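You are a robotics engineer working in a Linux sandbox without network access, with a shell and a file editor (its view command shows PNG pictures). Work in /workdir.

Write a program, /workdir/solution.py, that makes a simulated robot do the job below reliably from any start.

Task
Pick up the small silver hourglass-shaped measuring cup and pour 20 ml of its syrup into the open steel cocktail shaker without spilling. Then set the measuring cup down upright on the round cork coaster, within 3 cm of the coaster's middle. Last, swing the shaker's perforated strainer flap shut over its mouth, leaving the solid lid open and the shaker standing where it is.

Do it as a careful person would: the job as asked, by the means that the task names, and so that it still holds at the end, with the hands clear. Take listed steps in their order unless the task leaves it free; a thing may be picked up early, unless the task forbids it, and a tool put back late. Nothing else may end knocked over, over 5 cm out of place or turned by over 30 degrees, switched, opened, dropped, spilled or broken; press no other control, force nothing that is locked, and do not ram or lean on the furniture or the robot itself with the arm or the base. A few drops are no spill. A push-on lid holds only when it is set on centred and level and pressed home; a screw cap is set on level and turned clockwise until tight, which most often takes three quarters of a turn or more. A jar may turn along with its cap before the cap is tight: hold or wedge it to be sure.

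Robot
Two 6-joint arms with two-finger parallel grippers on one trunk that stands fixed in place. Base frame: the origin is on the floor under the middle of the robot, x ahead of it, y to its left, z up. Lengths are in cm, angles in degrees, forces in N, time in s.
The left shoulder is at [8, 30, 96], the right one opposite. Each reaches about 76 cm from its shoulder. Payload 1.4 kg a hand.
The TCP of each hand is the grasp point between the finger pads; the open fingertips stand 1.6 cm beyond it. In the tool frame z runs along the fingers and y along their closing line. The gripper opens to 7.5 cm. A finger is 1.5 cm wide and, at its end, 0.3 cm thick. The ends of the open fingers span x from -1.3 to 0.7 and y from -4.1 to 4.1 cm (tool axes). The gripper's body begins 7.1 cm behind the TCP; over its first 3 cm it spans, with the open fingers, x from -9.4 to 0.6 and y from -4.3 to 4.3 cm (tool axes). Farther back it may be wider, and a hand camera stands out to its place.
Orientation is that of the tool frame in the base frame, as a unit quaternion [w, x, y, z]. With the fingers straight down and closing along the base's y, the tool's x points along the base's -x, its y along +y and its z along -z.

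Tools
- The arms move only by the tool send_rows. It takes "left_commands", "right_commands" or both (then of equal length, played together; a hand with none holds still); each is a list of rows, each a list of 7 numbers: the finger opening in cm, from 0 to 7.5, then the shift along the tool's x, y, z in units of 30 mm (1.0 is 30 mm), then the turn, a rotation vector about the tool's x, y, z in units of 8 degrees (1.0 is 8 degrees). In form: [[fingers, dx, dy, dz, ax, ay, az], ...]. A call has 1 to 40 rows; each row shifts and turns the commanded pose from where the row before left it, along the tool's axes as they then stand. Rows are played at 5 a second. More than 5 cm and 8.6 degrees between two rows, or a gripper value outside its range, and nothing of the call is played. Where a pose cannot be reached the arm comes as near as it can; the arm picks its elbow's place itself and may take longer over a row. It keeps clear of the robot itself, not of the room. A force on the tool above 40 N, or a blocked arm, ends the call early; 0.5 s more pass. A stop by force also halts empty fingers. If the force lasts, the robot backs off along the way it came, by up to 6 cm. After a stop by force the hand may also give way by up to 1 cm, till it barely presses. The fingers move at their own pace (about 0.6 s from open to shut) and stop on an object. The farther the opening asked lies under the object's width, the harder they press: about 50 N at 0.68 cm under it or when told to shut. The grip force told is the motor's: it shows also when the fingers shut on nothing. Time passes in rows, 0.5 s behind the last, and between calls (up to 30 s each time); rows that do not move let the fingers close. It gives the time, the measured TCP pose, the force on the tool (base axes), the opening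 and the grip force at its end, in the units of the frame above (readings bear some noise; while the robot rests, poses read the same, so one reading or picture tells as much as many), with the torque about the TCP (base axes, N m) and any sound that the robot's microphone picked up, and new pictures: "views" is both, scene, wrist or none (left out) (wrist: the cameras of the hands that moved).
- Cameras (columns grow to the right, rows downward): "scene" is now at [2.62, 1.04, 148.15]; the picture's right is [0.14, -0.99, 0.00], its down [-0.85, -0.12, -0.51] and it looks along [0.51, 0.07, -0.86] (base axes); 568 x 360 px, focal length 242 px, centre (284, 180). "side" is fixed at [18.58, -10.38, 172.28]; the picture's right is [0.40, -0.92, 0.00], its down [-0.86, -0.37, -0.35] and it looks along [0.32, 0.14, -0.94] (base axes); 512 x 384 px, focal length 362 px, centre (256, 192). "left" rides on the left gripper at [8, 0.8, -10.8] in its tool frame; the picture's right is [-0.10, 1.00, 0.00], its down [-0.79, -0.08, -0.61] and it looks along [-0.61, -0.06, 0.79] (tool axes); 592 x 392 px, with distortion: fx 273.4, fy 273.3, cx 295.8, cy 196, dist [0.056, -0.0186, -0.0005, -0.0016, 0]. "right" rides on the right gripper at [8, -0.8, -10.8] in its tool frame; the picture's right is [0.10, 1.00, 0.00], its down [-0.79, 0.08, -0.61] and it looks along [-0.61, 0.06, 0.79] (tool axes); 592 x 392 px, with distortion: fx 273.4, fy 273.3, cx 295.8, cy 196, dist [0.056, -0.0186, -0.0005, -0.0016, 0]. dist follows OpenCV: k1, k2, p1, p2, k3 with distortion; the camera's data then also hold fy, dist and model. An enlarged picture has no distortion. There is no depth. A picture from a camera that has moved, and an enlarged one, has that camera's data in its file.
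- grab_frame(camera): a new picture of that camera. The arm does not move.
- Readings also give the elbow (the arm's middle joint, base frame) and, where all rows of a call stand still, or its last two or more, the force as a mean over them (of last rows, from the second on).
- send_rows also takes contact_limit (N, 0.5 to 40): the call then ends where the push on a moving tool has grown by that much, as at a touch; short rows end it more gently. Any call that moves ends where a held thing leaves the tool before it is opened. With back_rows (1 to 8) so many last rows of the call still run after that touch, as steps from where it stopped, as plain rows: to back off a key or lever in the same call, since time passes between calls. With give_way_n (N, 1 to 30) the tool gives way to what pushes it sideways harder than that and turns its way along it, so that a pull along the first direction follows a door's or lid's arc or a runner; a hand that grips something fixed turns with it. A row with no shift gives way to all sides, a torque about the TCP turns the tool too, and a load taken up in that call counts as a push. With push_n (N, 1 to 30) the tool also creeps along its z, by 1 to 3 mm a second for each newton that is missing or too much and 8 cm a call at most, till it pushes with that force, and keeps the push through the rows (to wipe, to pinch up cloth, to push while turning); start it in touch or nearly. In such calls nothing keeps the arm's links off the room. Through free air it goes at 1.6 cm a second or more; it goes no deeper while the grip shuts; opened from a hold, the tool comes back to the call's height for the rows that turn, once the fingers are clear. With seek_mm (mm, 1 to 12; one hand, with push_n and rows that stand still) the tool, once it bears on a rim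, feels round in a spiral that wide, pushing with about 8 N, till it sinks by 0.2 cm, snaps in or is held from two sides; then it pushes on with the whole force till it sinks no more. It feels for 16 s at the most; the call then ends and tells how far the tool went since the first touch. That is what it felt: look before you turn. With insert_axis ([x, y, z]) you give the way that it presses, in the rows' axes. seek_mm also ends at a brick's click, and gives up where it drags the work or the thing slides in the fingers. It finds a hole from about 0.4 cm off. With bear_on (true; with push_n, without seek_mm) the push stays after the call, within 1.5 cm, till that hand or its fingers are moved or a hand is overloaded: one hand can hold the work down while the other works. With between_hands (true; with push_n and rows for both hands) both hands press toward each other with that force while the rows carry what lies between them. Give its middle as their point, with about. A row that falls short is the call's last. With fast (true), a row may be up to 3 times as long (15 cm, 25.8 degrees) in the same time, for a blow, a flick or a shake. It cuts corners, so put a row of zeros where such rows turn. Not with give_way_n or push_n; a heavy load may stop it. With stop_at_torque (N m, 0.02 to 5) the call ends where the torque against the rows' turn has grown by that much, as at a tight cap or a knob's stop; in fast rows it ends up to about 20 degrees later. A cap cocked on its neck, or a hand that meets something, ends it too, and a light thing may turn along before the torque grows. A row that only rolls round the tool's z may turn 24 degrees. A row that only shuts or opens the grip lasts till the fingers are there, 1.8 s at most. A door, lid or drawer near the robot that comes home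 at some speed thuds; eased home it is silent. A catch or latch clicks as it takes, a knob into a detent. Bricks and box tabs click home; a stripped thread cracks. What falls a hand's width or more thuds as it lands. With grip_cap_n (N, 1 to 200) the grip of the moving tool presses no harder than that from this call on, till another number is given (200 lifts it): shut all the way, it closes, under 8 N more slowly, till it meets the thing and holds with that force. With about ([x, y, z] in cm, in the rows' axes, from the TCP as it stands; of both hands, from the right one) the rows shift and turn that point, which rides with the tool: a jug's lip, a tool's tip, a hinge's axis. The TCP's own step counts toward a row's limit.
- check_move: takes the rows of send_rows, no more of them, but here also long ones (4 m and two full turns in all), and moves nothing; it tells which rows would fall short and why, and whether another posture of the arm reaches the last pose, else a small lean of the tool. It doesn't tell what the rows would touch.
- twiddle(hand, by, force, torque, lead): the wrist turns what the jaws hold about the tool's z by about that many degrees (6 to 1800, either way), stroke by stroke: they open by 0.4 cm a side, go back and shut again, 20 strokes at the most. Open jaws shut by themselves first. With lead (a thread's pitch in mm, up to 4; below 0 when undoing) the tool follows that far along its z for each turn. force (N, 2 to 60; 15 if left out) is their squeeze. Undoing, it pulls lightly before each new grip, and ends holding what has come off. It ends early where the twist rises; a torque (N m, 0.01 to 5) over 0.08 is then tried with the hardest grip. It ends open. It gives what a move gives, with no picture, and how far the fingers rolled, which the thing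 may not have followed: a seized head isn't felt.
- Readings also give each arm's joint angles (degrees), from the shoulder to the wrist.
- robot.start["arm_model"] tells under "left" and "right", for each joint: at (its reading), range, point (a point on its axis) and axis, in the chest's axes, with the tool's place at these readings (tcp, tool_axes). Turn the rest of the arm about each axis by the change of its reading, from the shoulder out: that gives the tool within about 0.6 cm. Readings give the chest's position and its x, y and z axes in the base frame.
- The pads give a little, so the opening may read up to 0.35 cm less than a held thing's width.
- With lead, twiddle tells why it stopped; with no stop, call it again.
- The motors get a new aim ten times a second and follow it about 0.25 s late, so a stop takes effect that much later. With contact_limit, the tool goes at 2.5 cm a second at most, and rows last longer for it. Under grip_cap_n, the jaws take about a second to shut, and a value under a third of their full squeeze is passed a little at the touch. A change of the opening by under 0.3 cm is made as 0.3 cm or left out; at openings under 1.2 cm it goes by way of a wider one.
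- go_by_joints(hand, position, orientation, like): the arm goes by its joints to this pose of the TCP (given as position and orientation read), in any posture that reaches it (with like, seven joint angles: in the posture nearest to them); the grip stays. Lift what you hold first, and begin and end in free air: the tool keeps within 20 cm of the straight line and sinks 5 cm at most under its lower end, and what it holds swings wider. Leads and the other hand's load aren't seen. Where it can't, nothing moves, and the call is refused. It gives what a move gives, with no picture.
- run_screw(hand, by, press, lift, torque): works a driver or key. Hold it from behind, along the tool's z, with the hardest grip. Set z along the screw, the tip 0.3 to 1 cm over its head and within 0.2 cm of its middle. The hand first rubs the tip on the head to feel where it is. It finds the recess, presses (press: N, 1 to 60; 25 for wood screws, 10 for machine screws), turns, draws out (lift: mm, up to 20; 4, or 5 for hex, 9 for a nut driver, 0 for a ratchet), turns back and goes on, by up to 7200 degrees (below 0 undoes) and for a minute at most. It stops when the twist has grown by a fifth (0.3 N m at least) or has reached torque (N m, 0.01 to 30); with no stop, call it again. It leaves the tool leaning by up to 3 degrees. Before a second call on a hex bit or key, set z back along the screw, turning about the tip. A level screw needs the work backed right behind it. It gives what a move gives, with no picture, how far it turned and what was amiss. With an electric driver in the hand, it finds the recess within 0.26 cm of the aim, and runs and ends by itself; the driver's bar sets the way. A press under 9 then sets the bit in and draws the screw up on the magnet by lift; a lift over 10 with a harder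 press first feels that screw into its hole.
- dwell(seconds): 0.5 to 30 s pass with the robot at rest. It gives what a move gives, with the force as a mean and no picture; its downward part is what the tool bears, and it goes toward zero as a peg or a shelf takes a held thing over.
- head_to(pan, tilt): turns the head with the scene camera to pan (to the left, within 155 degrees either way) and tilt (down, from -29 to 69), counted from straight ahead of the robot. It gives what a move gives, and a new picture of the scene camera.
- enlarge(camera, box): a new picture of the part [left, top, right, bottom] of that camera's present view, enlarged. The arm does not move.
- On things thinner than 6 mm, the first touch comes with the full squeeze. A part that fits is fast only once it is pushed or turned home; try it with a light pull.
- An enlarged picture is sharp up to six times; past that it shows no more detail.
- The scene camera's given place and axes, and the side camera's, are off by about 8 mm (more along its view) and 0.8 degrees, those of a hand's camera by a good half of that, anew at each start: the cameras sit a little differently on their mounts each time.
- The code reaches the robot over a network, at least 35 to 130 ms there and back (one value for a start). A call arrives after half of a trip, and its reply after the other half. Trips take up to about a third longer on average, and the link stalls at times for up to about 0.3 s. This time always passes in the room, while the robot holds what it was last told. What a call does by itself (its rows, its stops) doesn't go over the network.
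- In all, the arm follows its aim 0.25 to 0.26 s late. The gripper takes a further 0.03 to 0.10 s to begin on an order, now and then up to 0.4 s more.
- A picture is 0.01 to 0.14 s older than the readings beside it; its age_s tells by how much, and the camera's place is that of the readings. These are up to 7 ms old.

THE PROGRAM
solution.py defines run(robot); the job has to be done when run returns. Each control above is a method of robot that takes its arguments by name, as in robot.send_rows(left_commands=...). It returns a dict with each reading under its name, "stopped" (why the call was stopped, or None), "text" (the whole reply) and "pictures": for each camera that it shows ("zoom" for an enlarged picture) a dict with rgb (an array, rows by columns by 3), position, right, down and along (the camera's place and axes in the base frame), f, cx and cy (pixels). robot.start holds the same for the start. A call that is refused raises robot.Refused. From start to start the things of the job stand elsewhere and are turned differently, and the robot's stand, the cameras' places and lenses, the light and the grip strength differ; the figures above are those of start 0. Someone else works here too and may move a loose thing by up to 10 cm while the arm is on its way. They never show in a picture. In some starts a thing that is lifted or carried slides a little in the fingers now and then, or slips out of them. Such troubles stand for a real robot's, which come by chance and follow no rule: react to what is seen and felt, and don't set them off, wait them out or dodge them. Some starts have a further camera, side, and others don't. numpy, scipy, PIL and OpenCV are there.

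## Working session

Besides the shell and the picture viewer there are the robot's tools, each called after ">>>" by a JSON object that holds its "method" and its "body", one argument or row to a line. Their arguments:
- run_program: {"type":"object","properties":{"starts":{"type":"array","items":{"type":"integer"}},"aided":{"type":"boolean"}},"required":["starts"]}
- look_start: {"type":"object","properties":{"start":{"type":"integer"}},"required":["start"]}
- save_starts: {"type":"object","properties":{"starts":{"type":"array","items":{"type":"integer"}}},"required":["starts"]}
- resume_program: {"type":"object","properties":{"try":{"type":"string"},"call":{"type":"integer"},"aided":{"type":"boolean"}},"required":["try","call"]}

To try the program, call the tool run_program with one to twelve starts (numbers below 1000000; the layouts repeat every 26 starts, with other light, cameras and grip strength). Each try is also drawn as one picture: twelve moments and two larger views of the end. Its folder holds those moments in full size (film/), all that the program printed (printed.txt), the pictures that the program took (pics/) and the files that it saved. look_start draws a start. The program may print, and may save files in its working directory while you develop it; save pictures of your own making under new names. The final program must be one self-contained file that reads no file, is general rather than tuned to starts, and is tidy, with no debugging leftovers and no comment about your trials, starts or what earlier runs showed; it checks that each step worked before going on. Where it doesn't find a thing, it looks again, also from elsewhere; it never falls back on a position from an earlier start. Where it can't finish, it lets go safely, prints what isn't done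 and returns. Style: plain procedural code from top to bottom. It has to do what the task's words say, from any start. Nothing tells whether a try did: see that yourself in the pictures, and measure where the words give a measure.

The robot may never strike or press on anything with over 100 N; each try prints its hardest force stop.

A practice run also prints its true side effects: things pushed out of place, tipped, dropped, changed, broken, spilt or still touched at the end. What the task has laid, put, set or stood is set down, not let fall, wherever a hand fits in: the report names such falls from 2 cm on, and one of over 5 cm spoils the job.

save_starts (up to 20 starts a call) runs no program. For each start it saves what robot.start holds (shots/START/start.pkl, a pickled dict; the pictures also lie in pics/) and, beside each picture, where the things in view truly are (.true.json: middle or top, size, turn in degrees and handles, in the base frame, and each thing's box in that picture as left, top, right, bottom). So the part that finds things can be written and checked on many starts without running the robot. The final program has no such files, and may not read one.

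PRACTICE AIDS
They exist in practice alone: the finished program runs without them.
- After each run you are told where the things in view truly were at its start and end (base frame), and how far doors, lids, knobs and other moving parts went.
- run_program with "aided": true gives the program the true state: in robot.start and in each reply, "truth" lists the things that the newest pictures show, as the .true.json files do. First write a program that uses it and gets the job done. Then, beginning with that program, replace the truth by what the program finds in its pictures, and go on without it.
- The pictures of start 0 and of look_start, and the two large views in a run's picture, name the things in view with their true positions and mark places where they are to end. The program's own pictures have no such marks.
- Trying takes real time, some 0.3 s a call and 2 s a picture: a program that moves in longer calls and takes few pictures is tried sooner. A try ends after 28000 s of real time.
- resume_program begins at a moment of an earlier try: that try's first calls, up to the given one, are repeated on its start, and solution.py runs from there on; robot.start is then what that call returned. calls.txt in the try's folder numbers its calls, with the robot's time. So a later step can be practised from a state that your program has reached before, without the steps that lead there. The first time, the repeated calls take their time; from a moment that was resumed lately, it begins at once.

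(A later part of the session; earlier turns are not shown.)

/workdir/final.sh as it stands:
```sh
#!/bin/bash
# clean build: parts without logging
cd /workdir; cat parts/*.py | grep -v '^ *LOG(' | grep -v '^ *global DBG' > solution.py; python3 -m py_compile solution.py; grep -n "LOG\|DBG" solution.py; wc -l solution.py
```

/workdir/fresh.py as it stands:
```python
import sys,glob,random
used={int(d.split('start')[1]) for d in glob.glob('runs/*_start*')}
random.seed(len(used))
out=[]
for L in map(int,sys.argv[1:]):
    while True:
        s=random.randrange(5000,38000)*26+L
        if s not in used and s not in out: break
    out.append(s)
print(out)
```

```bash
cd /workdir && cp -r parts parts_v12 && grep -h "^Poured" runs/05*_start*/printed.txt | awk '{print $5}' | sort -n | uniq -c; for d in runs/057_start*; do echo == $d; grep -E " (pour|holds|tilt|TROUBLE|waist) " $d/log.txt | cut -c1-150; done
```

```text
      1 24.0
      1 24.3
      3 24.5
      5 24.6
      7 24.7
      6 24.8
     11 24.9
     10 25.0
     10 25.1
      3 25.2
      4 25.3
      1 25.7
== runs/057_start170152
7 waist left 0.29 -80
43 pour 0.51 [-1.21 80.    0.   16.   15.   14.   13.   12.   11.   12.  ]
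55 holds [0.43 0.65 0.8  0.64 0.56 0.75]
58 tilt 18.00 17.39 [-0.31 -0.02 -0.25]
68 tilt 40 40.08 [ 0.01 -0.05 -0.3 ]
78 tilt 61.91 62.14 [0.07 0.03 0.16]
83 tilt 68.41 68.49 [ 0.12 -0.06 -0.34]
84 tilt 69.91 69.68 [ 0.15 -0.12 -0.4 ]
89 tilt 69.91 69.75
== runs/057_start208053
6 waist left 0.65 -70
41 pour -0.08 [-23.41 -80.     1.    13.    12.    11.    10.     9.     9.     8.  ]
51 holds [ 0.09  0.03  0.   -0.09 -0.04 -0.01]
54 tilt 18.00 17.61 [-0.25  0.22 -0.2 ]
63 tilt 40 39.79 [0.09 0.   0.44]
70 tilt 61.56 61.39 [ 0.08  0.03 -0.  ]
75 tilt 68.06 68.03 [0.17 0.09 0.15]
76 tilt 69.56 69.37 [0.1  0.02 0.35]
80 tilt 69.56 69.29
== runs/057_start235974
66 waist right 0.26 -30
106 pour 0.61 [ 11.68 -70.     0.    14.    13.    12.    11.    10.     9.     9.  ]
116 holds [0.76 0.86 0.74 0.65 0.7  0.68]
122 tilt 18.00 18.10 [ 0.1   0.02 -0.18]
131 tilt 40 39.99 [-0.08 -0.05 -0.17]
138 tilt 61.43 61.05 [ 0.2  -0.12 -0.06]
144 tilt 67.93 67.78 [-0.    0.08 -0.01]
144 tilt 69.43 69.28 [-0.05  0.08 -0.16]
149 tilt 69.43 69.44
== runs/057_start283075
79 waist right 0.54 50
109 pour 0.32 [47.02 90.    1.   12.   11.   10.    9.   10.   11.   12.  ]
118 holds [0.73 0.78 0.51 0.49 0.45 0.41]
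125 tilt 18.00 17.89 [-0.01 -0.04 -0.49]
132 tilt 40 40.25 [-0.04  0.13 -0.27]
139 tilt 61.37 61.42 [ 0.15  0.36 -0.1 ]
144 tilt 67.87 68.01 [ 0.1   0.42 -0.05]
145 tilt 69.37 69.60 [0.13 0.47 0.  ]
150 tilt 69.37 69.55
== runs/057_start427571
6 waist left 0.66 -70
33 TROUBLE the fingers haven't closed on the cup as they should
40 waist left 0.31 -70
70 pour -0.07 [-23.51 -90.     1.    15.    14.    13.    12.    12.    12.    11.  ]
79 holds [0.45 0.16 0.05 0.24 0.53 0.61]
82 tilt 18.00 17.61 [-0.25  0.26 -0.19]
89 tilt 40 39.77 [-0.16  0.32 -0.11]
96 tilt 61.77 61.44 [ 0.02  0.29 -0.16]
100 tilt 68.27 67.88 [0.03 0.15 0.02]
102 tilt 69.77 69.51 [ 0.04  0.19 -0.06]
106 tilt 69.77 69.42
== runs/057_start433785
6 waist left 0.56 -70
41 pour -0.15 [-23.51 -90.     1.    15.    14.    13.    13.    12.    12.    12.  ]
41 TROUBLE the shaker is out of reach
78 waist left 0.31 -50
107 pour 0.38 [-12.83 -90.     1.    14.    13.    12.    11.    11.    11.    10.  ]
118 holds [0.59 0.4  0.29 0.44 0.52 0.59]
120 tilt 18.00 17.74 [-0.17  0.16 -0.1 ]
128 tilt 40 39.94 [0.19 0.02 0.36]
135 tilt 61.54 61.54 [0.1  0.06 0.38]
142 tilt 68.04 68.20 [ 0.13 -0.05  0.1 ]
143 tilt 69.54 69.45 [ 0.16 -0.08  0.15]
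147 tilt 69.54 69.48
== runs/057_start457415
73 waist left 0.58 -50
103 pour 0.54 [-8.32 80.    1.   15.   14.   13.   12.   12.   12.   12.  ]
113 holds [1.   0.85 0.96 0.95 0.81 0.59]
120 tilt 18.00 18.05 [-0.04  0.03 -0.49]
129 tilt 40 40.08 [-0.01  0.08 -0.24]
136 tilt 60.90 61.23 [-0.22 -0.29 -0.27]
141 tilt 67.40 67.24 [ 0.   -0.19  0.04]
142 tilt 68.90 68.63 [ 0.02 -0.27  0.17]
146 tilt 68.90 68.83
== runs/057_start598774
6 waist left 0.26 -60
41 pour 0.50 [-27.17 -80.     1.    18.    17.    16.    15.    14.    13.    13.  ]
55 holds [0.36 0.26 0.43 0.67 0.78 0.87]
58 tilt 18.00 17.66 [-0.15  0.13 -0.21]
67 tilt 40 39.96 [ 0.12 -0.08 -0.41]
74 tilt 61.43 61.30 [0.25 0.05 0.05]
83 tilt 67.93 68.05 [-0.05 -0.01  0.4 ]
84 tilt 69.43 69.08 [-0.06 -0.01  0.13]
88 tilt 69.43 69.03
== runs/057_start616045
6 waist left 0.61 -70
42 pour 0.15 [-23.52 -90.     1.    16.    15.    15.    14.    14.    13.    13.  ]
51 holds [0.47 0.27 0.35 0.5  0.65 0.73]
55 tilt 18.00 18.02 [-0.07 -0.02  0.04]
62 tilt 40 39.35 [ 0.07 -0.11  0.12]
70 tilt 61.47 61.26 [ 0.25 -0.16  0.1 ]
76 tilt 67.97 67.86 [ 0.15 -0.06 -0.06]
77 tilt 69.47 69.26 [ 0.04 -0.06 -0.08]
82 tilt 69.47 69.46
== runs/057_start837034
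77 waist left 0.53 -50
106 pour 0.15 [-4.74 90.    1.   15.   14.   13.   12.   12.   12.   13.  ]
117 holds [0.37 0.34 0.43 0.67 0.54 0.78]
123 tilt 18.00 18.30 [ 0.18 -0.03 -0.44]
134 tilt 40 40.00 [ 0.02 -0.02  0.45]
146 tilt 62.06 62.05 [0.04 0.05 0.2 ]
154 tilt 68.56 68.34 [ 0.06  0.01 -0.31]
156 tilt 70.06 70.00 [ 0.08 -0.15 -0.35]
160 tilt 70.06 69.80
== runs/057_start839541
7 waist left 0.48 -70
43 pour -0.02 [-23.45 -90.     1.    15.    14.    13.    13.    13.    12.    12.  ]
54 holds [0.32 0.09 0.15 0.4  0.51 0.67]
56 tilt 18.00 17.68 [-0.13  0.21 -0.35]
63 tilt 40 39.39 [-0.17  0.18 -0.19]
73 tilt 61.14 61.00 [ 0.08 -0.04 -0.43]
79 tilt 67.64 67.11 [ 0.08 -0.12 -0.1 ]
80 tilt 69.14 68.63 [ 0.03 -0.08 -0.16]
85 tilt 69.14 68.54
== runs/057_start986545
6 waist left 0.32 -80
41 pour 0.22 [-22.97 -80.     1.    12.    11.    11.    10.     9.     8.     8.  ]
51 holds [ 0.25 -0.08 -0.13 -0.11 -0.09 -0.12]
55 pour -0.17 [-23.62 -80.     1.    11.    10.    10.     9.     8.     7.     6.  ]
55 TROUBLE the shaker is out of reach
89 waist left 0.24 -50
117 pour 0.22 [-13.37 -90.     1.    15.    14.    13.    12.    12.    11.    10.  ]
127 holds [0.38 0.55 0.37 0.64 0.72 0.76]
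130 tilt 18.00 18.19 [-0.12  0.37 -0.19]
137 tilt 40 39.99 [-0.01  0.2  -0.38]
147 tilt 61.60 61.50 [ 0.17 -0.04 -0.23]
154 tilt 68.10 68.29 [ 0.02 -0.   -0.06]
155 tilt 69.60 69.47 [0.05 0.   0.01]
159 tilt 69.60 69.36
```

View /workdir/runs/057_start208053/film.png

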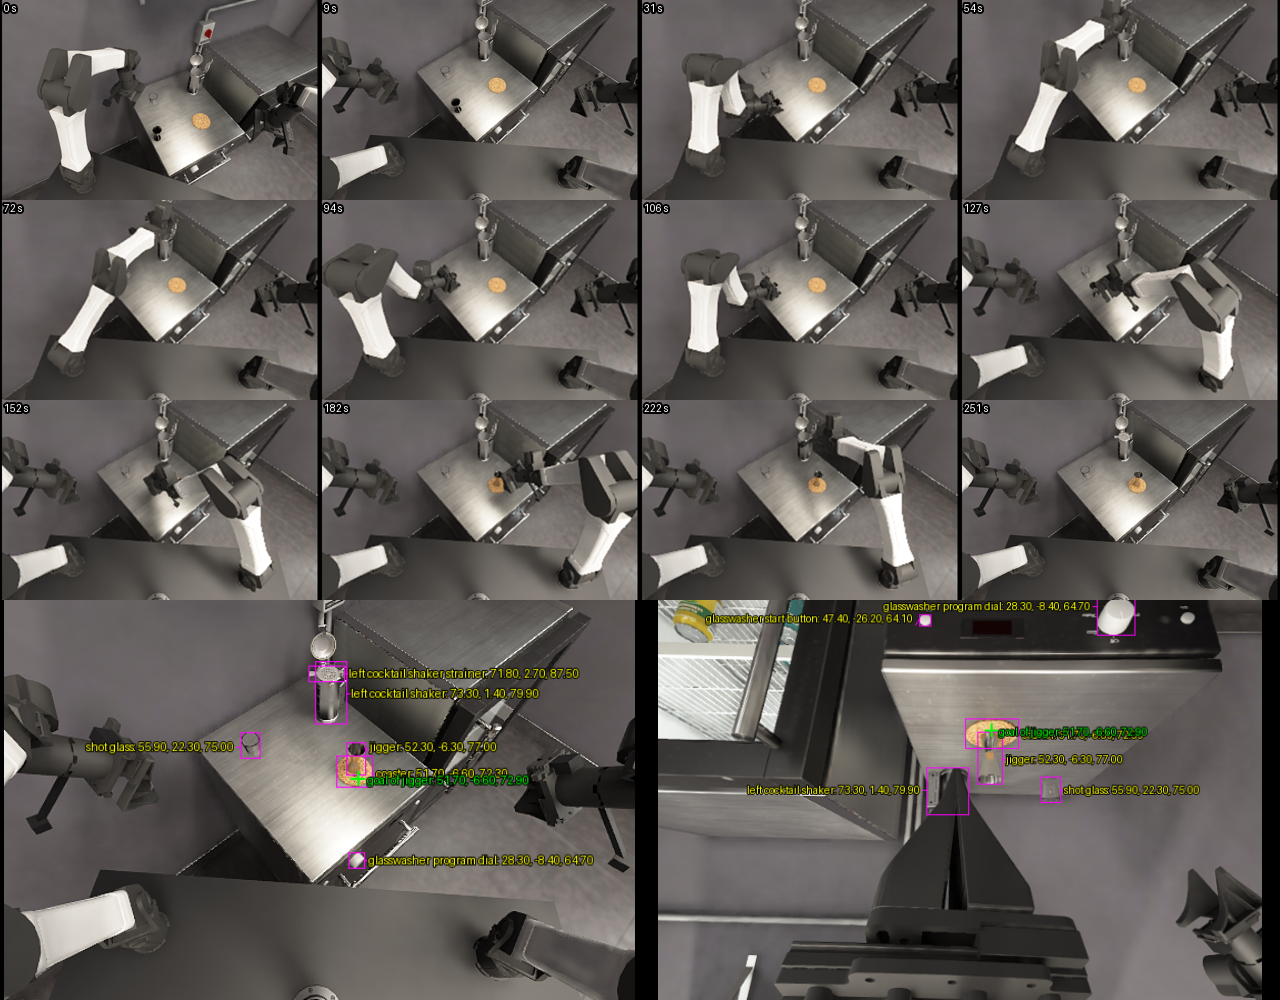

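```bash
cd /workdir && ./final.sh; python3 unused.py; cp solution.py solution_058.py; python3 fresh.py 0 2 3 4 5 6 7 9 10 11 12 14
```

```text
1762 solution.py
coaster_outline unused locals {'eye'}
top_outline unused locals {'eye'}
finger_outline unused locals {'eye'}
calibrate unused locals {'eye'}
shut_strainer unused locals {'job'}
check_cup unused locals {'arms'}
undefined []
[434512, 823578, 859303, 150752, 687055, 189728, 960369, 757675, 623958, 469597, 421186, 147564]
```

>>> {"method": "run_program", "body": {
  "starts": [434512,823578,859303,150752,687055,189728,960369,757675,623958,469597,421186,147564]
}}

```text
start 434512: the program ran to its end; ended at 358 s after 302 calls; force stops 0; side effects: none; picture: runs/058_start434512/film.png
truly, at the start (base frame, cm): jigger middle [35.4, 2.0, 76.4], turned 130.0 degrees; left cocktail shaker middle [65.8, 10.9, 79.9], turned 162.0 degrees; coaster middle [60.0, -13.6, 72.3], turned -119.0 degrees; left cocktail shaker strainer middle [61.8, 10.6, 92.5], turned to 102.0 degrees (shut 0.0, open 104.0); shot glass middle [56.5, 21.7, 75.0], turned 45.0 degrees; glasswasher start button middle [47.4, -26.2, 64.1], slid to -0.0 (shut 0.0, open 0.2); glasswasher program dial middle [28.3, -8.4, 64.7], turned to 0.0 degrees (shut 0.0, open 240.0); left cocktail shaker lid middle [69.3, 7.5, 91.9], turned to 102.1 degrees (shut 0.0, open 104.0)
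truly, at the end (base frame, cm): jigger middle [61.0, -13.2, 77.0], turned 143.0 degrees; left cocktail shaker middle [65.8, 10.9, 79.9], turned 163.0 degrees; coaster middle [60.0, -13.6, 72.3], turned -119.0 degrees; left cocktail shaker strainer middle [66.7, 12.6, 87.5], turned to -0.0 degrees (shut 0.0, open 104.0); shot glass middle [56.5, 21.7, 75.0], turned 45.0 degrees; glasswasher start button middle [47.4, -26.2, 64.1], slid to -0.0 (shut 0.0, open 0.2); glasswasher program dial middle [28.3, -8.4, 64.7], turned to 0.0 degrees (shut 0.0, open 240.0)
truly, parts that move: left cocktail shaker strainer turns from 0 (shut) to 104 (open) degrees: 102 at the start, -0 to 102.1 on the way, -0 at the end; glasswasher start button slides from 0 (shut) to 2 (open) mm: -0 at the start, -0 to -0 on the way, -0 at the end; glasswasher program dial turns from 0 (shut) to 240 (open) degrees: 0 at the start, 0 to 0 on the way, 0 at the end; left cocktail shaker lid turns from 0 (shut) to 104 (open) degrees: 102.1 at the start, 102.1 to 103.2 on the way, 103.2 at the end; glasswasher door turns from 0 (shut) to 88 (open) degrees: -0 at the start, -0 to -0 on the way, -0 at the end; glasswasher power button slides from 0 (shut) to 2 (open) mm: -0 at the start, -0 to -0 on the way, -0 at the end; machine isolator switch turns from 0 (shut) to 90 (open) degrees: 90 at the start, 90 to 90 on the way, 90 at the end
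Poured 19.7 ml of 24.5 ml.
Done.

start 823578: the program ran to its end; ended at 313 s after 263 calls; force stops 0; side effects: none; picture: runs/058_start823578/film.png
truly, at the start (base frame, cm): jigger middle [33.4, -5.1, 76.4], turned 42.0 degrees; left cocktail shaker middle [65.0, -4.3, 79.9], turned 174.0 degrees; coaster middle [45.1, 2.0, 72.3], turned -18.0 degrees; left cocktail shaker strainer middle [61.1, -5.5, 92.5], turned to 102.0 degrees (shut 0.0, open 104.0); shot glass middle [53.1, 25.1, 75.0], turned 45.0 degrees; glasswasher start button middle [50.9, -29.7, 64.1], slid to -0.0 (shut 0.0, open 0.2); glasswasher program dial middle [31.9, -12.0, 64.7], turned to 0.0 degrees (shut 0.0, open 240.0); left cocktail shaker lid middle [69.2, -6.9, 91.9], turned to 102.1 degrees (shut 0.0, open 104.0)
truly, at the end (base frame, cm): jigger middle [45.7, 2.5, 77.0], turned 56.0 degrees; left cocktail shaker middle [65.0, -4.3, 79.9], turned 174.0 degrees; coaster middle [45.1, 2.0, 72.3], turned -18.0 degrees; left cocktail shaker strainer middle [65.6, -2.5, 87.5], turned to -0.0 degrees (shut 0.0, open 104.0); shot glass middle [53.1, 25.1, 75.0], turned 45.0 degrees; glasswasher start button middle [50.9, -29.7, 64.1], slid to -0.0 (shut 0.0, open 0.2); glasswasher program dial middle [31.9, -12.0, 64.7], turned to 0.0 degrees (shut 0.0, open 240.0); glasswasher power button middle [25.4, -4.3, 64.1], slid to -0.0 (shut 0.0, open 0.2)
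truly, parts that move: left cocktail shaker strainer turns from 0 (shut) to 104 (open) degrees: 102 at the start, -0 to 102.1 on the way, -0 at the end; glasswasher start button slides from 0 (shut) to 2 (open) mm: -0 at the start, -0 to -0 on the way, -0 at the end; glasswasher program dial turns from 0 (shut) to 240 (open) degrees: 0 at the start, 0 to 0 on the way, 0 at the end; left cocktail shaker lid turns from 0 (shut) to 104 (open) degrees: 102.1 at the start, 102.1 to 102.8 on the way, 102.8 at the end; glasswasher door turns from 0 (shut) to 88 (open) degrees: -0 at the start, -0 to -0 on the way, -0 at the end; glasswasher power button slides from 0 (shut) to 2 (open) mm: -0 at the start, -0 to -0 on the way, -0 at the end; machine isolator switch turns from 0 (shut) to 90 (open) degrees: 90 at the start, 90 to 90 on the way, 90 at the end
Poured 19.4 ml of 24.8 ml.
Done.

start 859303: the program ran to its end; ended at 330 s after 290 calls; force stops 0; side effects: none; picture: runs/058_start859303/film.png
truly, at the start (base frame, cm): jigger middle [36.1, -0.4, 76.4], turned -168.0 degrees; left cocktail shaker middle [58.5, 4.3, 79.9], turned -135.0 degrees; coaster middle [59.1, -15.3, 72.3], turned 88.0 degrees; left cocktail shaker strainer middle [56.9, 0.6, 92.5], turned to 102.0 degrees (shut 0.0, open 104.0); shot glass middle [51.9, 23.6, 75.0], turned 45.0 degrees; glasswasher start button middle [50.9, -22.6, 64.1], slid to -0.0 (shut 0.0, open 0.2); left cocktail shaker lid middle [63.1, 6.0, 91.9], turned to 102.1 degrees (shut 0.0, open 104.0); glasswasher program dial middle [31.9, -4.9, 64.7], turned to 0.0 degrees (shut 0.0, open 240.0)
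truly, at the end (base frame, cm): jigger middle [59.9, -15.1, 77.0], turned -169.0 degrees; left cocktail shaker middle [58.6, 4.3, 79.9], turned -136.0 degrees; coaster middle [59.1, -15.3, 72.3], turned 88.0 degrees; left cocktail shaker strainer middle [57.5, 6.0, 87.5], turned to -0.0 degrees (shut 0.0, open 104.0); shot glass middle [51.9, 23.6, 75.0], turned 45.0 degrees; glasswasher start button middle [50.9, -22.6, 64.1], slid to -0.0 (shut 0.0, open 0.2); left cocktail shaker lid middle [63.3, 5.9, 91.8], turned to 102.9 degrees (shut 0.0, open 104.0); glasswasher program dial middle [31.9, -4.9, 64.7], turned to 0.0 degrees (shut 0.0, open 240.0)
truly, parts that move: left cocktail shaker strainer turns from 0 (shut) to 104 (open) degrees: 102 at the start, -0 to 102.1 on the way, -0 at the end; glasswasher start button slides from 0 (shut) to 2 (open) mm: -0 at the start, -0 to -0 on the way, -0 at the end; left cocktail shaker lid turns from 0 (shut) to 104 (open) degrees: 102.1 at the start, 102.1 to 102.9 on the way, 102.9 at the end; glasswasher program dial turns from 0 (shut) to 240 (open) degrees: 0 at the start, 0 to 0 on the way, 0 at the end; glasswasher door turns from 0 (shut) to 88 (open) degrees: -0 at the start, -0 to -0 on the way, -0 at the end; glasswasher power button slides from 0 (shut) to 2 (open) mm: -0 at the start, -0 to -0 on the way, -0 at the end; machine isolator switch turns from 0 (shut) to 90 (open) degrees: 90 at the start, 90 to 90 on the way, 90 at the end
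Poured 20.1 ml of 25.0 ml.
Done.

start 150752: the program ran to its end; ended at 327 s after 274 calls; force stops 0; side effects: none; picture: runs/058_start150752/film.png
truly, at the start (base frame, cm): jigger middle [46.3, 3.0, 76.4], turned -164.0 degrees; left cocktail shaker middle [65.3, 7.3, 79.9], turned -169.0 degrees; coaster middle [56.1, -9.6, 72.3], turned -107.0 degrees; left cocktail shaker strainer middle [61.9, 5.1, 92.5], turned to 102.0 degrees (shut 0.0, open 104.0); shot glass middle [50.6, 27.6, 75.0], turned 45.0 degrees; glasswasher start button middle [47.4, -26.2, 64.1], slid to -0.0 (shut 0.0, open 0.2); glasswasher program dial middle [28.3, -8.4, 64.7], turned to 0.0 degrees (shut 0.0, open 240.0); left cocktail shaker lid middle [70.0, 6.0, 91.9], turned to 102.1 degrees (shut 0.0, open 104.0)
truly, at the end (base frame, cm): jigger middle [56.6, -9.4, 77.0], turned -166.0 degrees; left cocktail shaker middle [65.3, 7.3, 79.9], turned -170.0 degrees; coaster middle [56.2, -9.6, 72.3], turned -107.0 degrees; left cocktail shaker strainer middle [65.4, 9.3, 87.5], turned to -0.0 degrees (shut 0.0, open 104.0); shot glass middle [50.6, 27.6, 75.0], turned 45.0 degrees; glasswasher start button middle [47.4, -26.2, 64.1], slid to -0.0 (shut 0.0, open 0.2); glasswasher program dial middle [28.3, -8.4, 64.7], turned to 0.0 degrees (shut 0.0, open 240.0)
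truly, parts that move: left cocktail shaker strainer turns from 0 (shut) to 104 (open) degrees: 102 at the start, -0 to 102.2 on the way, -0 at the end; glasswasher start button slides from 0 (shut) to 2 (open) mm: -0 at the start, -0 to -0 on the way, -0 at the end; glasswasher program dial turns from 0 (shut) to 240 (open) degrees: 0 at the start, 0 to 0 on the way, 0 at the end; left cocktail shaker lid turns from 0 (shut) to 104 (open) degrees: 102.1 at the start, 102.1 to 103.7 on the way, 103.7 at the end; glasswasher door turns from 0 (shut) to 88 (open) degrees: -0 at the start, -0 to -0 on the way, -0 at the end; machine isolator switch turns from 0 (shut) to 90 (open) degrees: 90 at the start, 90 to 90 on the way, 90 at the end
Poured 20.0 ml of 25.0 ml.
Done.

start 687055: the program ran to its end; ended at 318 s after 279 calls; force stops 0; side effects: none; picture: runs/058_start687055/film.png
truly, at the start (base frame, cm): jigger middle [34.0, 0.9, 76.4], turned 172.0 degrees; left cocktail shaker middle [44.9, 16.2, 79.9], turned -31.0 degrees; coaster middle [54.2, -11.2, 72.3], turned -50.0 degrees; left cocktail shaker strainer middle [48.9, 15.6, 92.5], turned to 102.0 degrees (shut 0.0, open 104.0); left cocktail shaker lid middle [42.2, 20.3, 91.9], turned to 102.1 degrees (shut 0.0, open 104.0); shot glass middle [51.8, 23.5, 75.0], turned 45.0 degrees; glasswasher start button middle [50.9, -22.6, 64.1], slid to -0.0 (shut 0.0, open 0.2); glasswasher program dial middle [31.9, -4.9, 64.7], turned to 0.0 degrees (shut 0.0, open 240.0)
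truly, at the end (base frame, cm): jigger middle [54.8, -10.7, 77.0], turned 174.0 degrees; left cocktail shaker middle [44.9, 16.2, 79.9], turned -31.0 degrees; coaster middle [54.2, -11.2, 72.3], turned -50.0 degrees; left cocktail shaker strainer middle [43.6, 14.8, 87.5], turned to -0.0 degrees (shut 0.0, open 104.0); left cocktail shaker lid middle [42.2, 20.4, 91.8], turned to 103.1 degrees (shut 0.0, open 104.0); shot glass middle [51.8, 23.5, 75.0], turned 45.0 degrees; glasswasher start button middle [50.9, -22.6, 64.1], slid to -0.0 (shut 0.0, open 0.2); glasswasher program dial middle [31.9, -4.9, 64.7], turned to 0.0 degrees (shut 0.0, open 240.0)
truly, parts that move: left cocktail shaker strainer turns from 0 (shut) to 104 (open) degrees: 102 at the start, -0 to 102.1 on the way, -0 at the end; left cocktail shaker lid turns from 0 (shut) to 104 (open) degrees: 102.1 at the start, 102.1 to 103.1 on the way, 103.1 at the end; glasswasher start button slides from 0 (shut) to 2 (open) mm: -0 at the start, -0 to -0 on the way, -0 at the end; glasswasher program dial turns from 0 (shut) to 240 (open) degrees: 0 at the start, 0 to 0 on the way, 0 at the end; glasswasher door turns from 0 (shut) to 88 (open) degrees: -0 at the start, -0 to -0 on the way, -0 at the end; glasswasher power button slides from 0 (shut) to 2 (open) mm: -0 at the start, -0 to -0 on the way, -0 at the end; machine isolator switch turns from 0 (shut) to 90 (open) degrees: 90 at the start, 90 to 90 on the way, 90 at the end
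Poured 19.3 ml of 24.1 ml.
Done.

start 189728: the program ran to its end; ended at 268 s after 229 calls; force stops 0; side effects: none; picture: runs/058_start189728/film.png
truly, at the start (base frame, cm): jigger middle [45.7, 26.5, 76.4], turned -86.0 degrees; left cocktail shaker middle [65.1, -9.2, 79.9], turned -102.0 degrees; coaster middle [37.0, -3.8, 72.3], turned 27.0 degrees; left cocktail shaker strainer middle [65.8, -13.2, 92.5], turned to 102.0 degrees (shut 0.0, open 104.0); glasswasher program dial middle [29.1, 19.0, 64.7], turned to 0.0 degrees (shut 0.0, open 240.0); glasswasher start button middle [30.0, -7.0, 64.1], slid to -0.0 (shut 0.0, open 0.2); shot glass middle [70.3, 14.1, 75.0], turned 0.0 degrees; bottle cooler door middle [34.9, -51.6, 49.8], turned to 0.0 degrees (shut 0.0, open 112.0)
truly, at the end (base frame, cm): jigger middle [37.4, -4.3, 77.0], turned -87.0 degrees; left cocktail shaker middle [65.1, -9.2, 79.9], turned -102.0 degrees; coaster middle [37.0, -3.8, 72.3], turned 27.0 degrees; left cocktail shaker strainer middle [63.2, -8.4, 87.5], turned to -0.0 degrees (shut 0.0, open 104.0); glasswasher program dial middle [29.1, 19.0, 64.7], turned to 0.0 degrees (shut 0.0, open 240.0); glasswasher start button middle [30.0, -7.0, 64.1], slid to -0.0 (shut 0.0, open 0.2)
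truly, parts that move: left cocktail shaker strainer turns from 0 (shut) to 104 (open) degrees: 102 at the start, -0 to 102.1 on the way, -0 at the end; glasswasher program dial turns from 0 (shut) to 240 (open) degrees: 0 at the start, 0 to 0 on the way, 0 at the end; glasswasher start button slides from 0 (shut) to 2 (open) mm: -0 at the start, -0 to -0 on the way, -0 at the end; bottle cooler door turns from 0 (shut) to 112 (open) degrees: 0 at the start, 0 to 0 on the way, 0 at the end; glasswasher power button slides from 0 (shut) to 2 (open) mm: -0 at the start, -0 to -0 on the way, -0 at the end; glasswasher door turns from 0 (shut) to 88 (open) degrees: -0 at the start, -0 to -0 on the way, -0 at the end; left cocktail shaker lid turns from 0 (shut) to 104 (open) degrees: 102.1 at the start, 102.1 to 103 on the way, 103 at the end; machine isolator switch turns from 0 (shut) to 90 (open) degrees: 90 at the start, 90 to 90 on the way, 90 at the end
Poured 19.8 ml of 25.4 ml.
Done.

start 960369: the program ran to its end; ended at 468 s after 387 calls; force stops 0; side effects: none; picture: runs/058_start960369/film.png
truly, at the start (base frame, cm): jigger middle [30.4, -1.6, 76.4], turned 173.0 degrees; left cocktail shaker middle [47.1, 2.6, 79.9], turned -51.0 degrees; coaster middle [52.8, -15.6, 72.3], turned 24.0 degrees; left cocktail shaker strainer middle [50.6, 0.7, 92.5], turned to 102.0 degrees (shut 0.0, open 104.0); shot glass middle [50.6, 22.3, 75.0], turned 45.0 degrees; left cocktail shaker lid middle [46.0, 7.4, 91.9], turned to 102.1 degrees (shut 0.0, open 104.0); glasswasher start button middle [47.4, -26.2, 64.1], slid to -0.0 (shut 0.0, open 0.2); glasswasher program dial middle [28.3, -8.4, 64.7], turned to 0.0 degrees (shut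 0.0, open 240.0)
truly, at the end (base frame, cm): jigger middle [53.6, -16.3, 77.0], turned -130.0 degrees; left cocktail shaker middle [47.3, 2.9, 79.9], turned -52.0 degrees; coaster middle [52.8, -15.6, 72.3], turned 24.0 degrees; left cocktail shaker strainer middle [45.5, 2.0, 87.5], turned to -0.0 degrees (shut 0.0, open 104.0); left cocktail shaker lid middle [46.3, 7.8, 91.8], turned to 104.0 degrees (shut 0.0, open 104.0); shot glass middle [50.6, 22.3, 75.0], turned 45.0 degrees; glasswasher start button middle [47.4, -26.2, 64.1], slid to -0.0 (shut 0.0, open 0.2); glasswasher program dial middle [28.3, -8.4, 64.7], turned to 0.0 degrees (shut 0.0, open 240.0)
truly, parts that move: left cocktail shaker strainer turns from 0 (shut) to 104 (open) degrees: 102 at the start, -0 to 102.4 on the way, -0 at the end; left cocktail shaker lid turns from 0 (shut) to 104 (open) degrees: 102.1 at the start, 102.1 to 104 on the way, 104 at the end; glasswasher start button slides from 0 (shut) to 2 (open) mm: -0 at the start, -0 to -0 on the way, -0 at the end; glasswasher program dial turns from 0 (shut) to 240 (open) degrees: 0 at the start, 0 to 0 on the way, 0 at the end; glasswasher door turns from 0 (shut) to 88 (open) degrees: -0 at the start, -0 to -0 on the way, -0 at the end; machine isolator switch turns from 0 (shut) to 90 (open) degrees: 90 at the start, 90 to 90 on the way, 90 at the end
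Poured 20.6 ml of 24.1 ml.
Done.

start 757675: the program ran to its end; ended at 328 s after 290 calls; force stops 0; side effects: none; picture: runs/058_start757675/film.png
truly, at the start (base frame, cm): jigger middle [42.1, -4.7, 76.4], turned -66.0 degrees; left cocktail shaker middle [62.6, 8.1, 79.9], turned 163.0 degrees; coaster middle [62.7, -11.0, 72.3], turned -109.0 degrees; left cocktail shaker strainer middle [58.6, 7.7, 92.5], turned to 102.0 degrees (shut 0.0, open 104.0); shot glass middle [57.0, 21.2, 75.0], turned 45.0 degrees; glasswasher start button middle [47.4, -26.2, 64.1], slid to -0.0 (shut 0.0, open 0.2); glasswasher program dial middle [28.3, -8.4, 64.7], turned to 0.0 degrees (shut 0.0, open 240.0); left cocktail shaker lid middle [66.2, 4.8, 91.9], turned to 102.1 degrees (shut 0.0, open 104.0)
truly, at the end (base frame, cm): jigger middle [63.7, -10.6, 77.0], turned -68.0 degrees; left cocktail shaker middle [62.6, 8.1, 79.9], turned 163.0 degrees; coaster middle [62.7, -10.9, 72.3], turned -109.0 degrees; left cocktail shaker strainer middle [63.6, 9.8, 87.5], turned to -0.0 degrees (shut 0.0, open 104.0); shot glass middle [57.0, 21.2, 75.0], turned 45.0 degrees; glasswasher start button middle [47.4, -26.2, 64.1], slid to -0.0 (shut 0.0, open 0.2); glasswasher program dial middle [28.3, -8.4, 64.7], turned to 0.0 degrees (shut 0.0, open 240.0)
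truly, parts that move: left cocktail shaker strainer turns from 0 (shut) to 104 (open) degrees: 102 at the start, -0 to 102.3 on the way, -0 at the end; glasswasher start button slides from 0 (shut) to 2 (open) mm: -0 at the start, -0 to -0 on the way, -0 at the end; glasswasher program dial turns from 0 (shut) to 240 (open) degrees: 0 at the start, 0 to 0 on the way, 0 at the end; left cocktail shaker lid turns from 0 (shut) to 104 (open) degrees: 102.1 at the start, 102.1 to 103.7 on the way, 103.7 at the end; glasswasher door turns from 0 (shut) to 88 (open) degrees: -0 at the start, -0 to -0 on the way, -0 at the end; machine isolator switch turns from 0 (shut) to 90 (open) degrees: 90 at the start, 90 to 90 on the way, 90 at the end
Poured 21.2 ml of 24.9 ml.
Done.

start 623958: the program ran to its end; ended at 300 s after 245 calls; force stops 0; side effects: none; picture: runs/058_start623958/film.png
truly, at the start (base frame, cm): jigger middle [42.1, 11.1, 76.4], turned -106.0 degrees; left cocktail shaker middle [61.3, 15.3, 79.9], turned -160.0 degrees; coaster middle [36.3, -4.2, 72.3], turned -96.0 degrees; left cocktail shaker strainer middle [58.3, 12.6, 92.5], turned to 102.0 degrees (shut 0.0, open 104.0); shot glass middle [50.3, 27.9, 75.0], turned 45.0 degrees; glasswasher start button middle [47.4, -26.2, 64.1], slid to -0.0 (shut 0.0, open 0.2); left cocktail shaker lid middle [66.2, 14.7, 91.9], turned to 102.1 degrees (shut 0.0, open 104.0); glasswasher program dial middle [28.3, -8.4, 64.7], turned to 0.0 degrees (shut 0.0, open 240.0)
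truly, at the end (base frame, cm): jigger middle [36.4, -3.7, 77.0], turned -116.0 degrees; left cocktail shaker middle [61.3, 15.3, 79.9], turned -160.0 degrees; coaster middle [36.4, -4.2, 72.3], turned -97.0 degrees; left cocktail shaker strainer middle [61.0, 17.2, 87.5], turned to -0.0 degrees (shut 0.0, open 104.0); shot glass middle [50.3, 27.9, 75.0], turned 45.0 degrees; glasswasher start button middle [47.4, -26.2, 64.1], slid to -0.0 (shut 0.0, open 0.2); glasswasher program dial middle [28.3, -8.4, 64.7], turned to 0.0 degrees (shut 0.0, open 240.0); left cocktail shaker lid middle [66.2, 14.7, 91.9], turned to 102.8 degrees (shut 0.0, open 104.0)
truly, parts that move: left cocktail shaker strainer turns from 0 (shut) to 104 (open) degrees: 102 at the start, -0 to 102.1 on the way, -0 at the end; glasswasher start button slides from 0 (shut) to 2 (open) mm: -0 at the start, -0 to -0 on the way, -0 at the end; left cocktail shaker lid turns from 0 (shut) to 104 (open) degrees: 102.1 at the start, 102.1 to 102.8 on the way, 102.8 at the end; glasswasher program dial turns from 0 (shut) to 240 (open) degrees: 0 at the start, 0 to 0 on the way, 0 at the end; glasswasher door turns from 0 (shut) to 88 (open) degrees: -0 at the start, -0 to -0 on the way, -0 at the end; machine isolator switch turns from 0 (shut) to 90 (open) degrees: 90 at the start, 90 to 90 on the way, 90 at the end; glasswasher power button slides from 0 (shut) to 2 (open) mm: -0 at the start, -0 to -0 on the way, -0 at the end
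Poured 20.9 ml of 24.9 ml.
Done.

start 469597: the program ran to its end; ended at 340 s after 300 calls; force stops 0; side effects: none; picture: runs/058_start469597/film.png
truly, at the start (base frame, cm): jigger middle [46.3, 1.6, 76.4], turned -121.0 degrees; left cocktail shaker middle [66.8, 9.8, 79.9], turned 42.0 degrees; coaster middle [67.3, -7.9, 72.3], turned -127.0 degrees; left cocktail shaker strainer middle [68.5, 13.4, 92.5], turned to 102.0 degrees (shut 0.0, open 104.0); shot glass middle [61.8, 26.4, 75.0], turned 45.0 degrees; glasswasher start button middle [50.9, -29.7, 64.1], slid to -0.0 (shut 0.0, open 0.2); glasswasher program dial middle [31.9, -12.0, 64.7], turned to 0.0 degrees (shut 0.0, open 240.0); left cocktail shaker lid middle [62.1, 8.4, 91.9], turned to 102.1 degrees (shut 0.0, open 104.0)
truly, at the end (base frame, cm): jigger middle [68.7, -7.5, 77.0], turned -113.0 degrees; left cocktail shaker middle [66.8, 9.8, 79.9], turned 42.0 degrees; coaster middle [67.3, -7.9, 72.3], turned -127.0 degrees; left cocktail shaker strainer middle [67.8, 8.1, 87.5], turned to -0.0 degrees (shut 0.0, open 104.0); shot glass middle [61.8, 26.4, 75.0], turned 45.0 degrees; glasswasher start button middle [50.9, -29.7, 64.1], slid to -0.0 (shut 0.0, open 0.2); glasswasher program dial middle [31.9, -12.0, 64.7], turned to 0.0 degrees (shut 0.0, open 240.0); left cocktail shaker lid middle [62.0, 8.4, 91.8], turned to 103.0 degrees (shut 0.0, open 104.0); glasswasher power button middle [25.4, -4.3, 64.1], slid to -0.0 (shut 0.0, open 0.2)
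truly, parts that move: left cocktail shaker strainer turns from 0 (shut) to 104 (open) degrees: 102 at the start, -0 to 102.1 on the way, -0 at the end; glasswasher start button slides from 0 (shut) to 2 (open) mm: -0 at the start, -0 to -0 on the way, -0 at the end; glasswasher program dial turns from 0 (shut) to 240 (open) degrees: 0 at the start, 0 to 0 on the way, 0 at the end; left cocktail shaker lid turns from 0 (shut) to 104 (open) degrees: 102.1 at the start, 102.1 to 103 on the way, 103 at the end; glasswasher door turns from 0 (shut) to 88 (open) degrees: -0 at the start, -0 to -0 on the way, -0 at the end; machine isolator switch turns from 0 (shut) to 90 (open) degrees: 90 at the start, 90 to 90 on the way, 90 at the end; glasswasher power button slides from 0 (shut) to 2 (open) mm: -0 at the start, -0 to -0 on the way, -0 at the end
Poured 19.4 ml of 25.1 ml.
Done.

start 421186: the program ran to its end; ended at 341 s after 293 calls; force stops 0; side effects: none; picture: runs/058_start421186/film.png
truly, at the start (base frame, cm): jigger middle [40.5, 4.6, 76.4], turned 168.0 degrees; left cocktail shaker middle [56.2, 10.9, 79.9], turned -111.0 degrees; coaster middle [52.0, -15.8, 72.3], turned 77.0 degrees; left cocktail shaker strainer middle [56.2, 6.9, 92.5], turned to 102.0 degrees (shut 0.0, open 104.0); shot glass middle [51.0, 27.2, 75.0], turned 45.0 degrees; left cocktail shaker lid middle [59.7, 14.3, 91.9], turned to 102.1 degrees (shut 0.0, open 104.0); glasswasher start button middle [47.4, -26.2, 64.1], slid to -0.0 (shut 0.0, open 0.2); glasswasher program dial middle [28.3, -8.4, 64.7], turned to 0.0 degrees (shut 0.0, open 240.0)
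truly, at the end (base frame, cm): jigger middle [53.0, -15.9, 77.0], turned 165.0 degrees; left cocktail shaker middle [56.2, 10.9, 79.9], turned -111.0 degrees; coaster middle [52.1, -15.8, 72.3], turned 77.0 degrees; left cocktail shaker strainer middle [54.6, 12.0, 87.5], turned to -0.0 degrees (shut 0.0, open 104.0); shot glass middle [51.0, 27.2, 75.0], turned 45.0 degrees; left cocktail shaker lid middle [59.9, 14.3, 91.8], turned to 102.9 degrees (shut 0.0, open 104.0); glasswasher start button middle [47.4, -26.2, 64.1], slid to -0.0 (shut 0.0, open 0.2); glasswasher program dial middle [28.3, -8.4, 64.7], turned to 0.0 degrees (shut 0.0, open 240.0)
truly, parts that move: left cocktail shaker strainer turns from 0 (shut) to 104 (open) degrees: 102 at the start, -0 to 102.1 on the way, -0 at the end; left cocktail shaker lid turns from 0 (shut) to 104 (open) degrees: 102.1 at the start, 102.1 to 102.9 on the way, 102.9 at the end; glasswasher start button slides from 0 (shut) to 2 (open) mm: -0 at the start, -0 to -0 on the way, -0 at the end; glasswasher program dial turns from 0 (shut) to 240 (open) degrees: 0 at the start, 0 to 0 on the way, 0 at the end; glasswasher door turns from 0 (shut) to 88 (open) degrees: -0 at the start, -0 to -0 on the way, -0 at the end; machine isolator switch turns from 0 (shut) to 90 (open) degrees: 90 at the start, 90 to 90 on the way, 90 at the end
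Poured 20.0 ml of 25.0 ml.
Done.

start 147564: the program ran to its end; ended at 340 s after 284 calls; force stops 0; side effects: none; picture: runs/058_start147564/film.png
truly, at the start (base frame, cm): jigger middle [39.2, 1.6, 76.4], turned 177.0 degrees; left cocktail shaker middle [64.5, 8.3, 79.9], turned -108.0 degrees; coaster middle [55.1, 0.1, 72.3], turned 142.0 degrees; left cocktail shaker strainer middle [64.8, 4.3, 92.5], turned to 102.0 degrees (shut 0.0, open 104.0); shot glass middle [58.1, 29.8, 75.0], turned 45.0 degrees; glasswasher start button middle [47.4, -26.2, 64.1], slid to -0.0 (shut 0.0, open 0.2); left cocktail shaker lid middle [67.8, 11.9, 91.9], turned to 102.1 degrees (shut 0.0, open 104.0); glasswasher program dial middle [28.3, -8.4, 64.7], turned to 0.0 degrees (shut 0.0, open 240.0)
truly, at the end (base frame, cm): jigger middle [55.9, 0.2, 77.0], turned 178.0 degrees; left cocktail shaker middle [64.5, 8.3, 79.9], turned -108.0 degrees; coaster middle [55.1, 0.1, 72.3], turned 142.0 degrees; left cocktail shaker strainer middle [62.7, 9.3, 87.5], turned to -0.0 degrees (shut 0.0, open 104.0); shot glass middle [58.1, 29.8, 75.0], turned 45.0 degrees; glasswasher start button middle [47.4, -26.2, 64.1], slid to -0.0 (shut 0.0, open 0.2); glasswasher program dial middle [28.3, -8.4, 64.7], turned to 0.0 degrees (shut 0.0, open 240.0); left cocktail shaker lid middle [67.9, 11.9, 91.8], turned to 103.1 degrees (shut 0.0, open 104.0)
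truly, parts that move: left cocktail shaker strainer turns from 0 (shut) to 104 (open) degrees: 102 at the start, -0 to 102.1 on the way, -0 at the end; glasswasher start button slides from 0 (shut) to 2 (open) mm: -0 at the start, -0 to -0 on the way, -0 at the end; left cocktail shaker lid turns from 0 (shut) to 104 (open) degrees: 102.1 at the start, 102.1 to 103.1 on the way, 103.1 at the end; glasswasher program dial turns from 0 (shut) to 240 (open) degrees: 0 at the start, 0 to 0 on the way, 0 at the end; glasswasher door turns from 0 (shut) to 88 (open) degrees: -0 at the start, -0 to -0 on the way, -0 at the end; machine isolator switch turns from 0 (shut) to 90 (open) degrees: 90 at the start, 90 to 90 on the way, 90 at the end
Poured 20.5 ml of 25.0 ml.
Done.
```

View /workdir/runs/058_start960369/film.png

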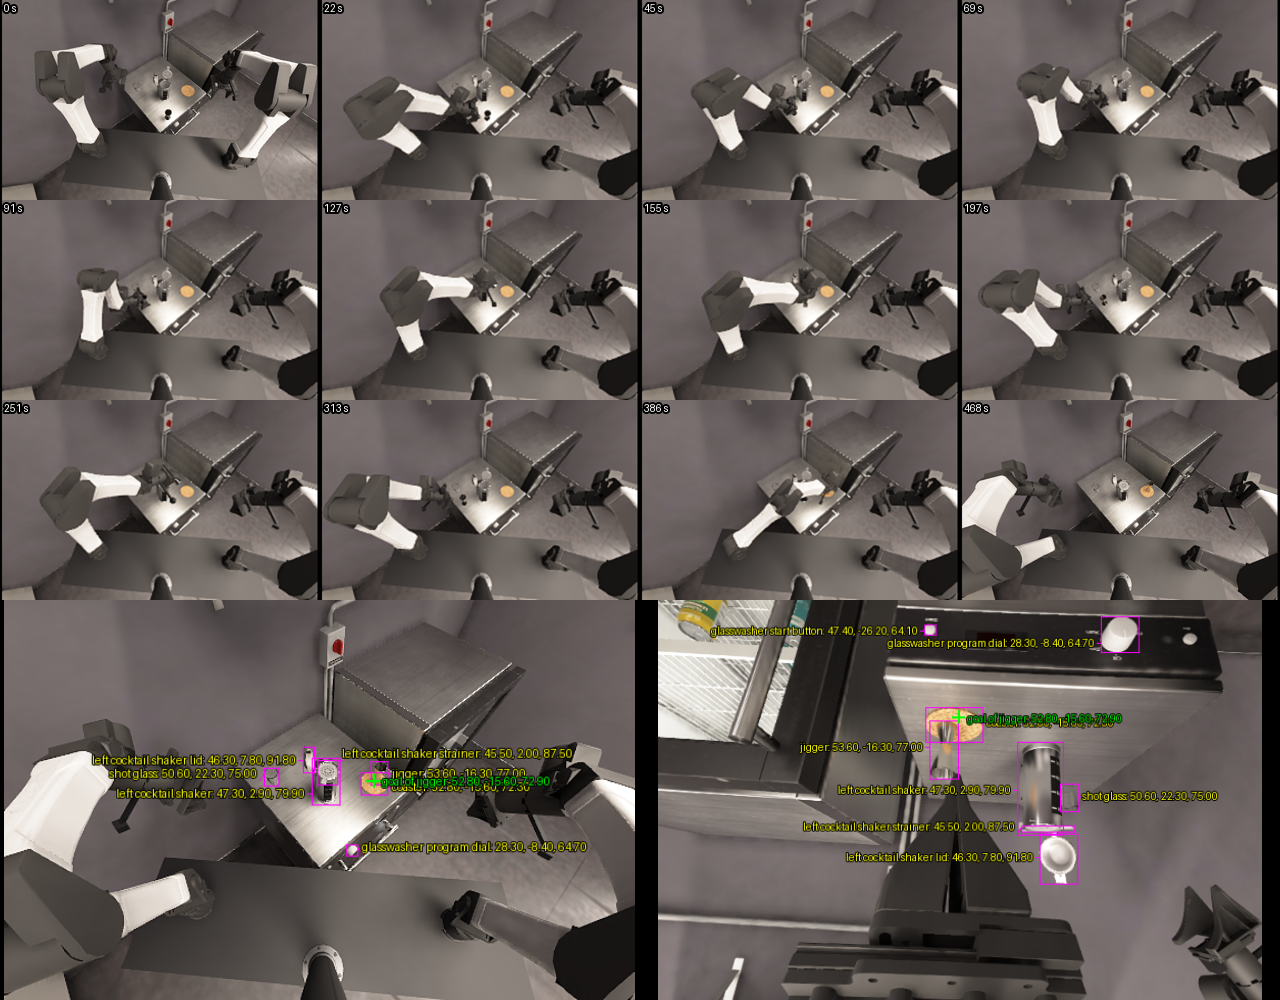

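```bash
cd /workdir; cmp solution.py solution_058.py; python3 fresh.py 15 17 18 19 21 22 25 1 8 13 16 23
```

```text
[321999, 928555, 541936, 702929, 954923, 613804, 445457, 265045, 897554, 539019, 508992, 599765]
```

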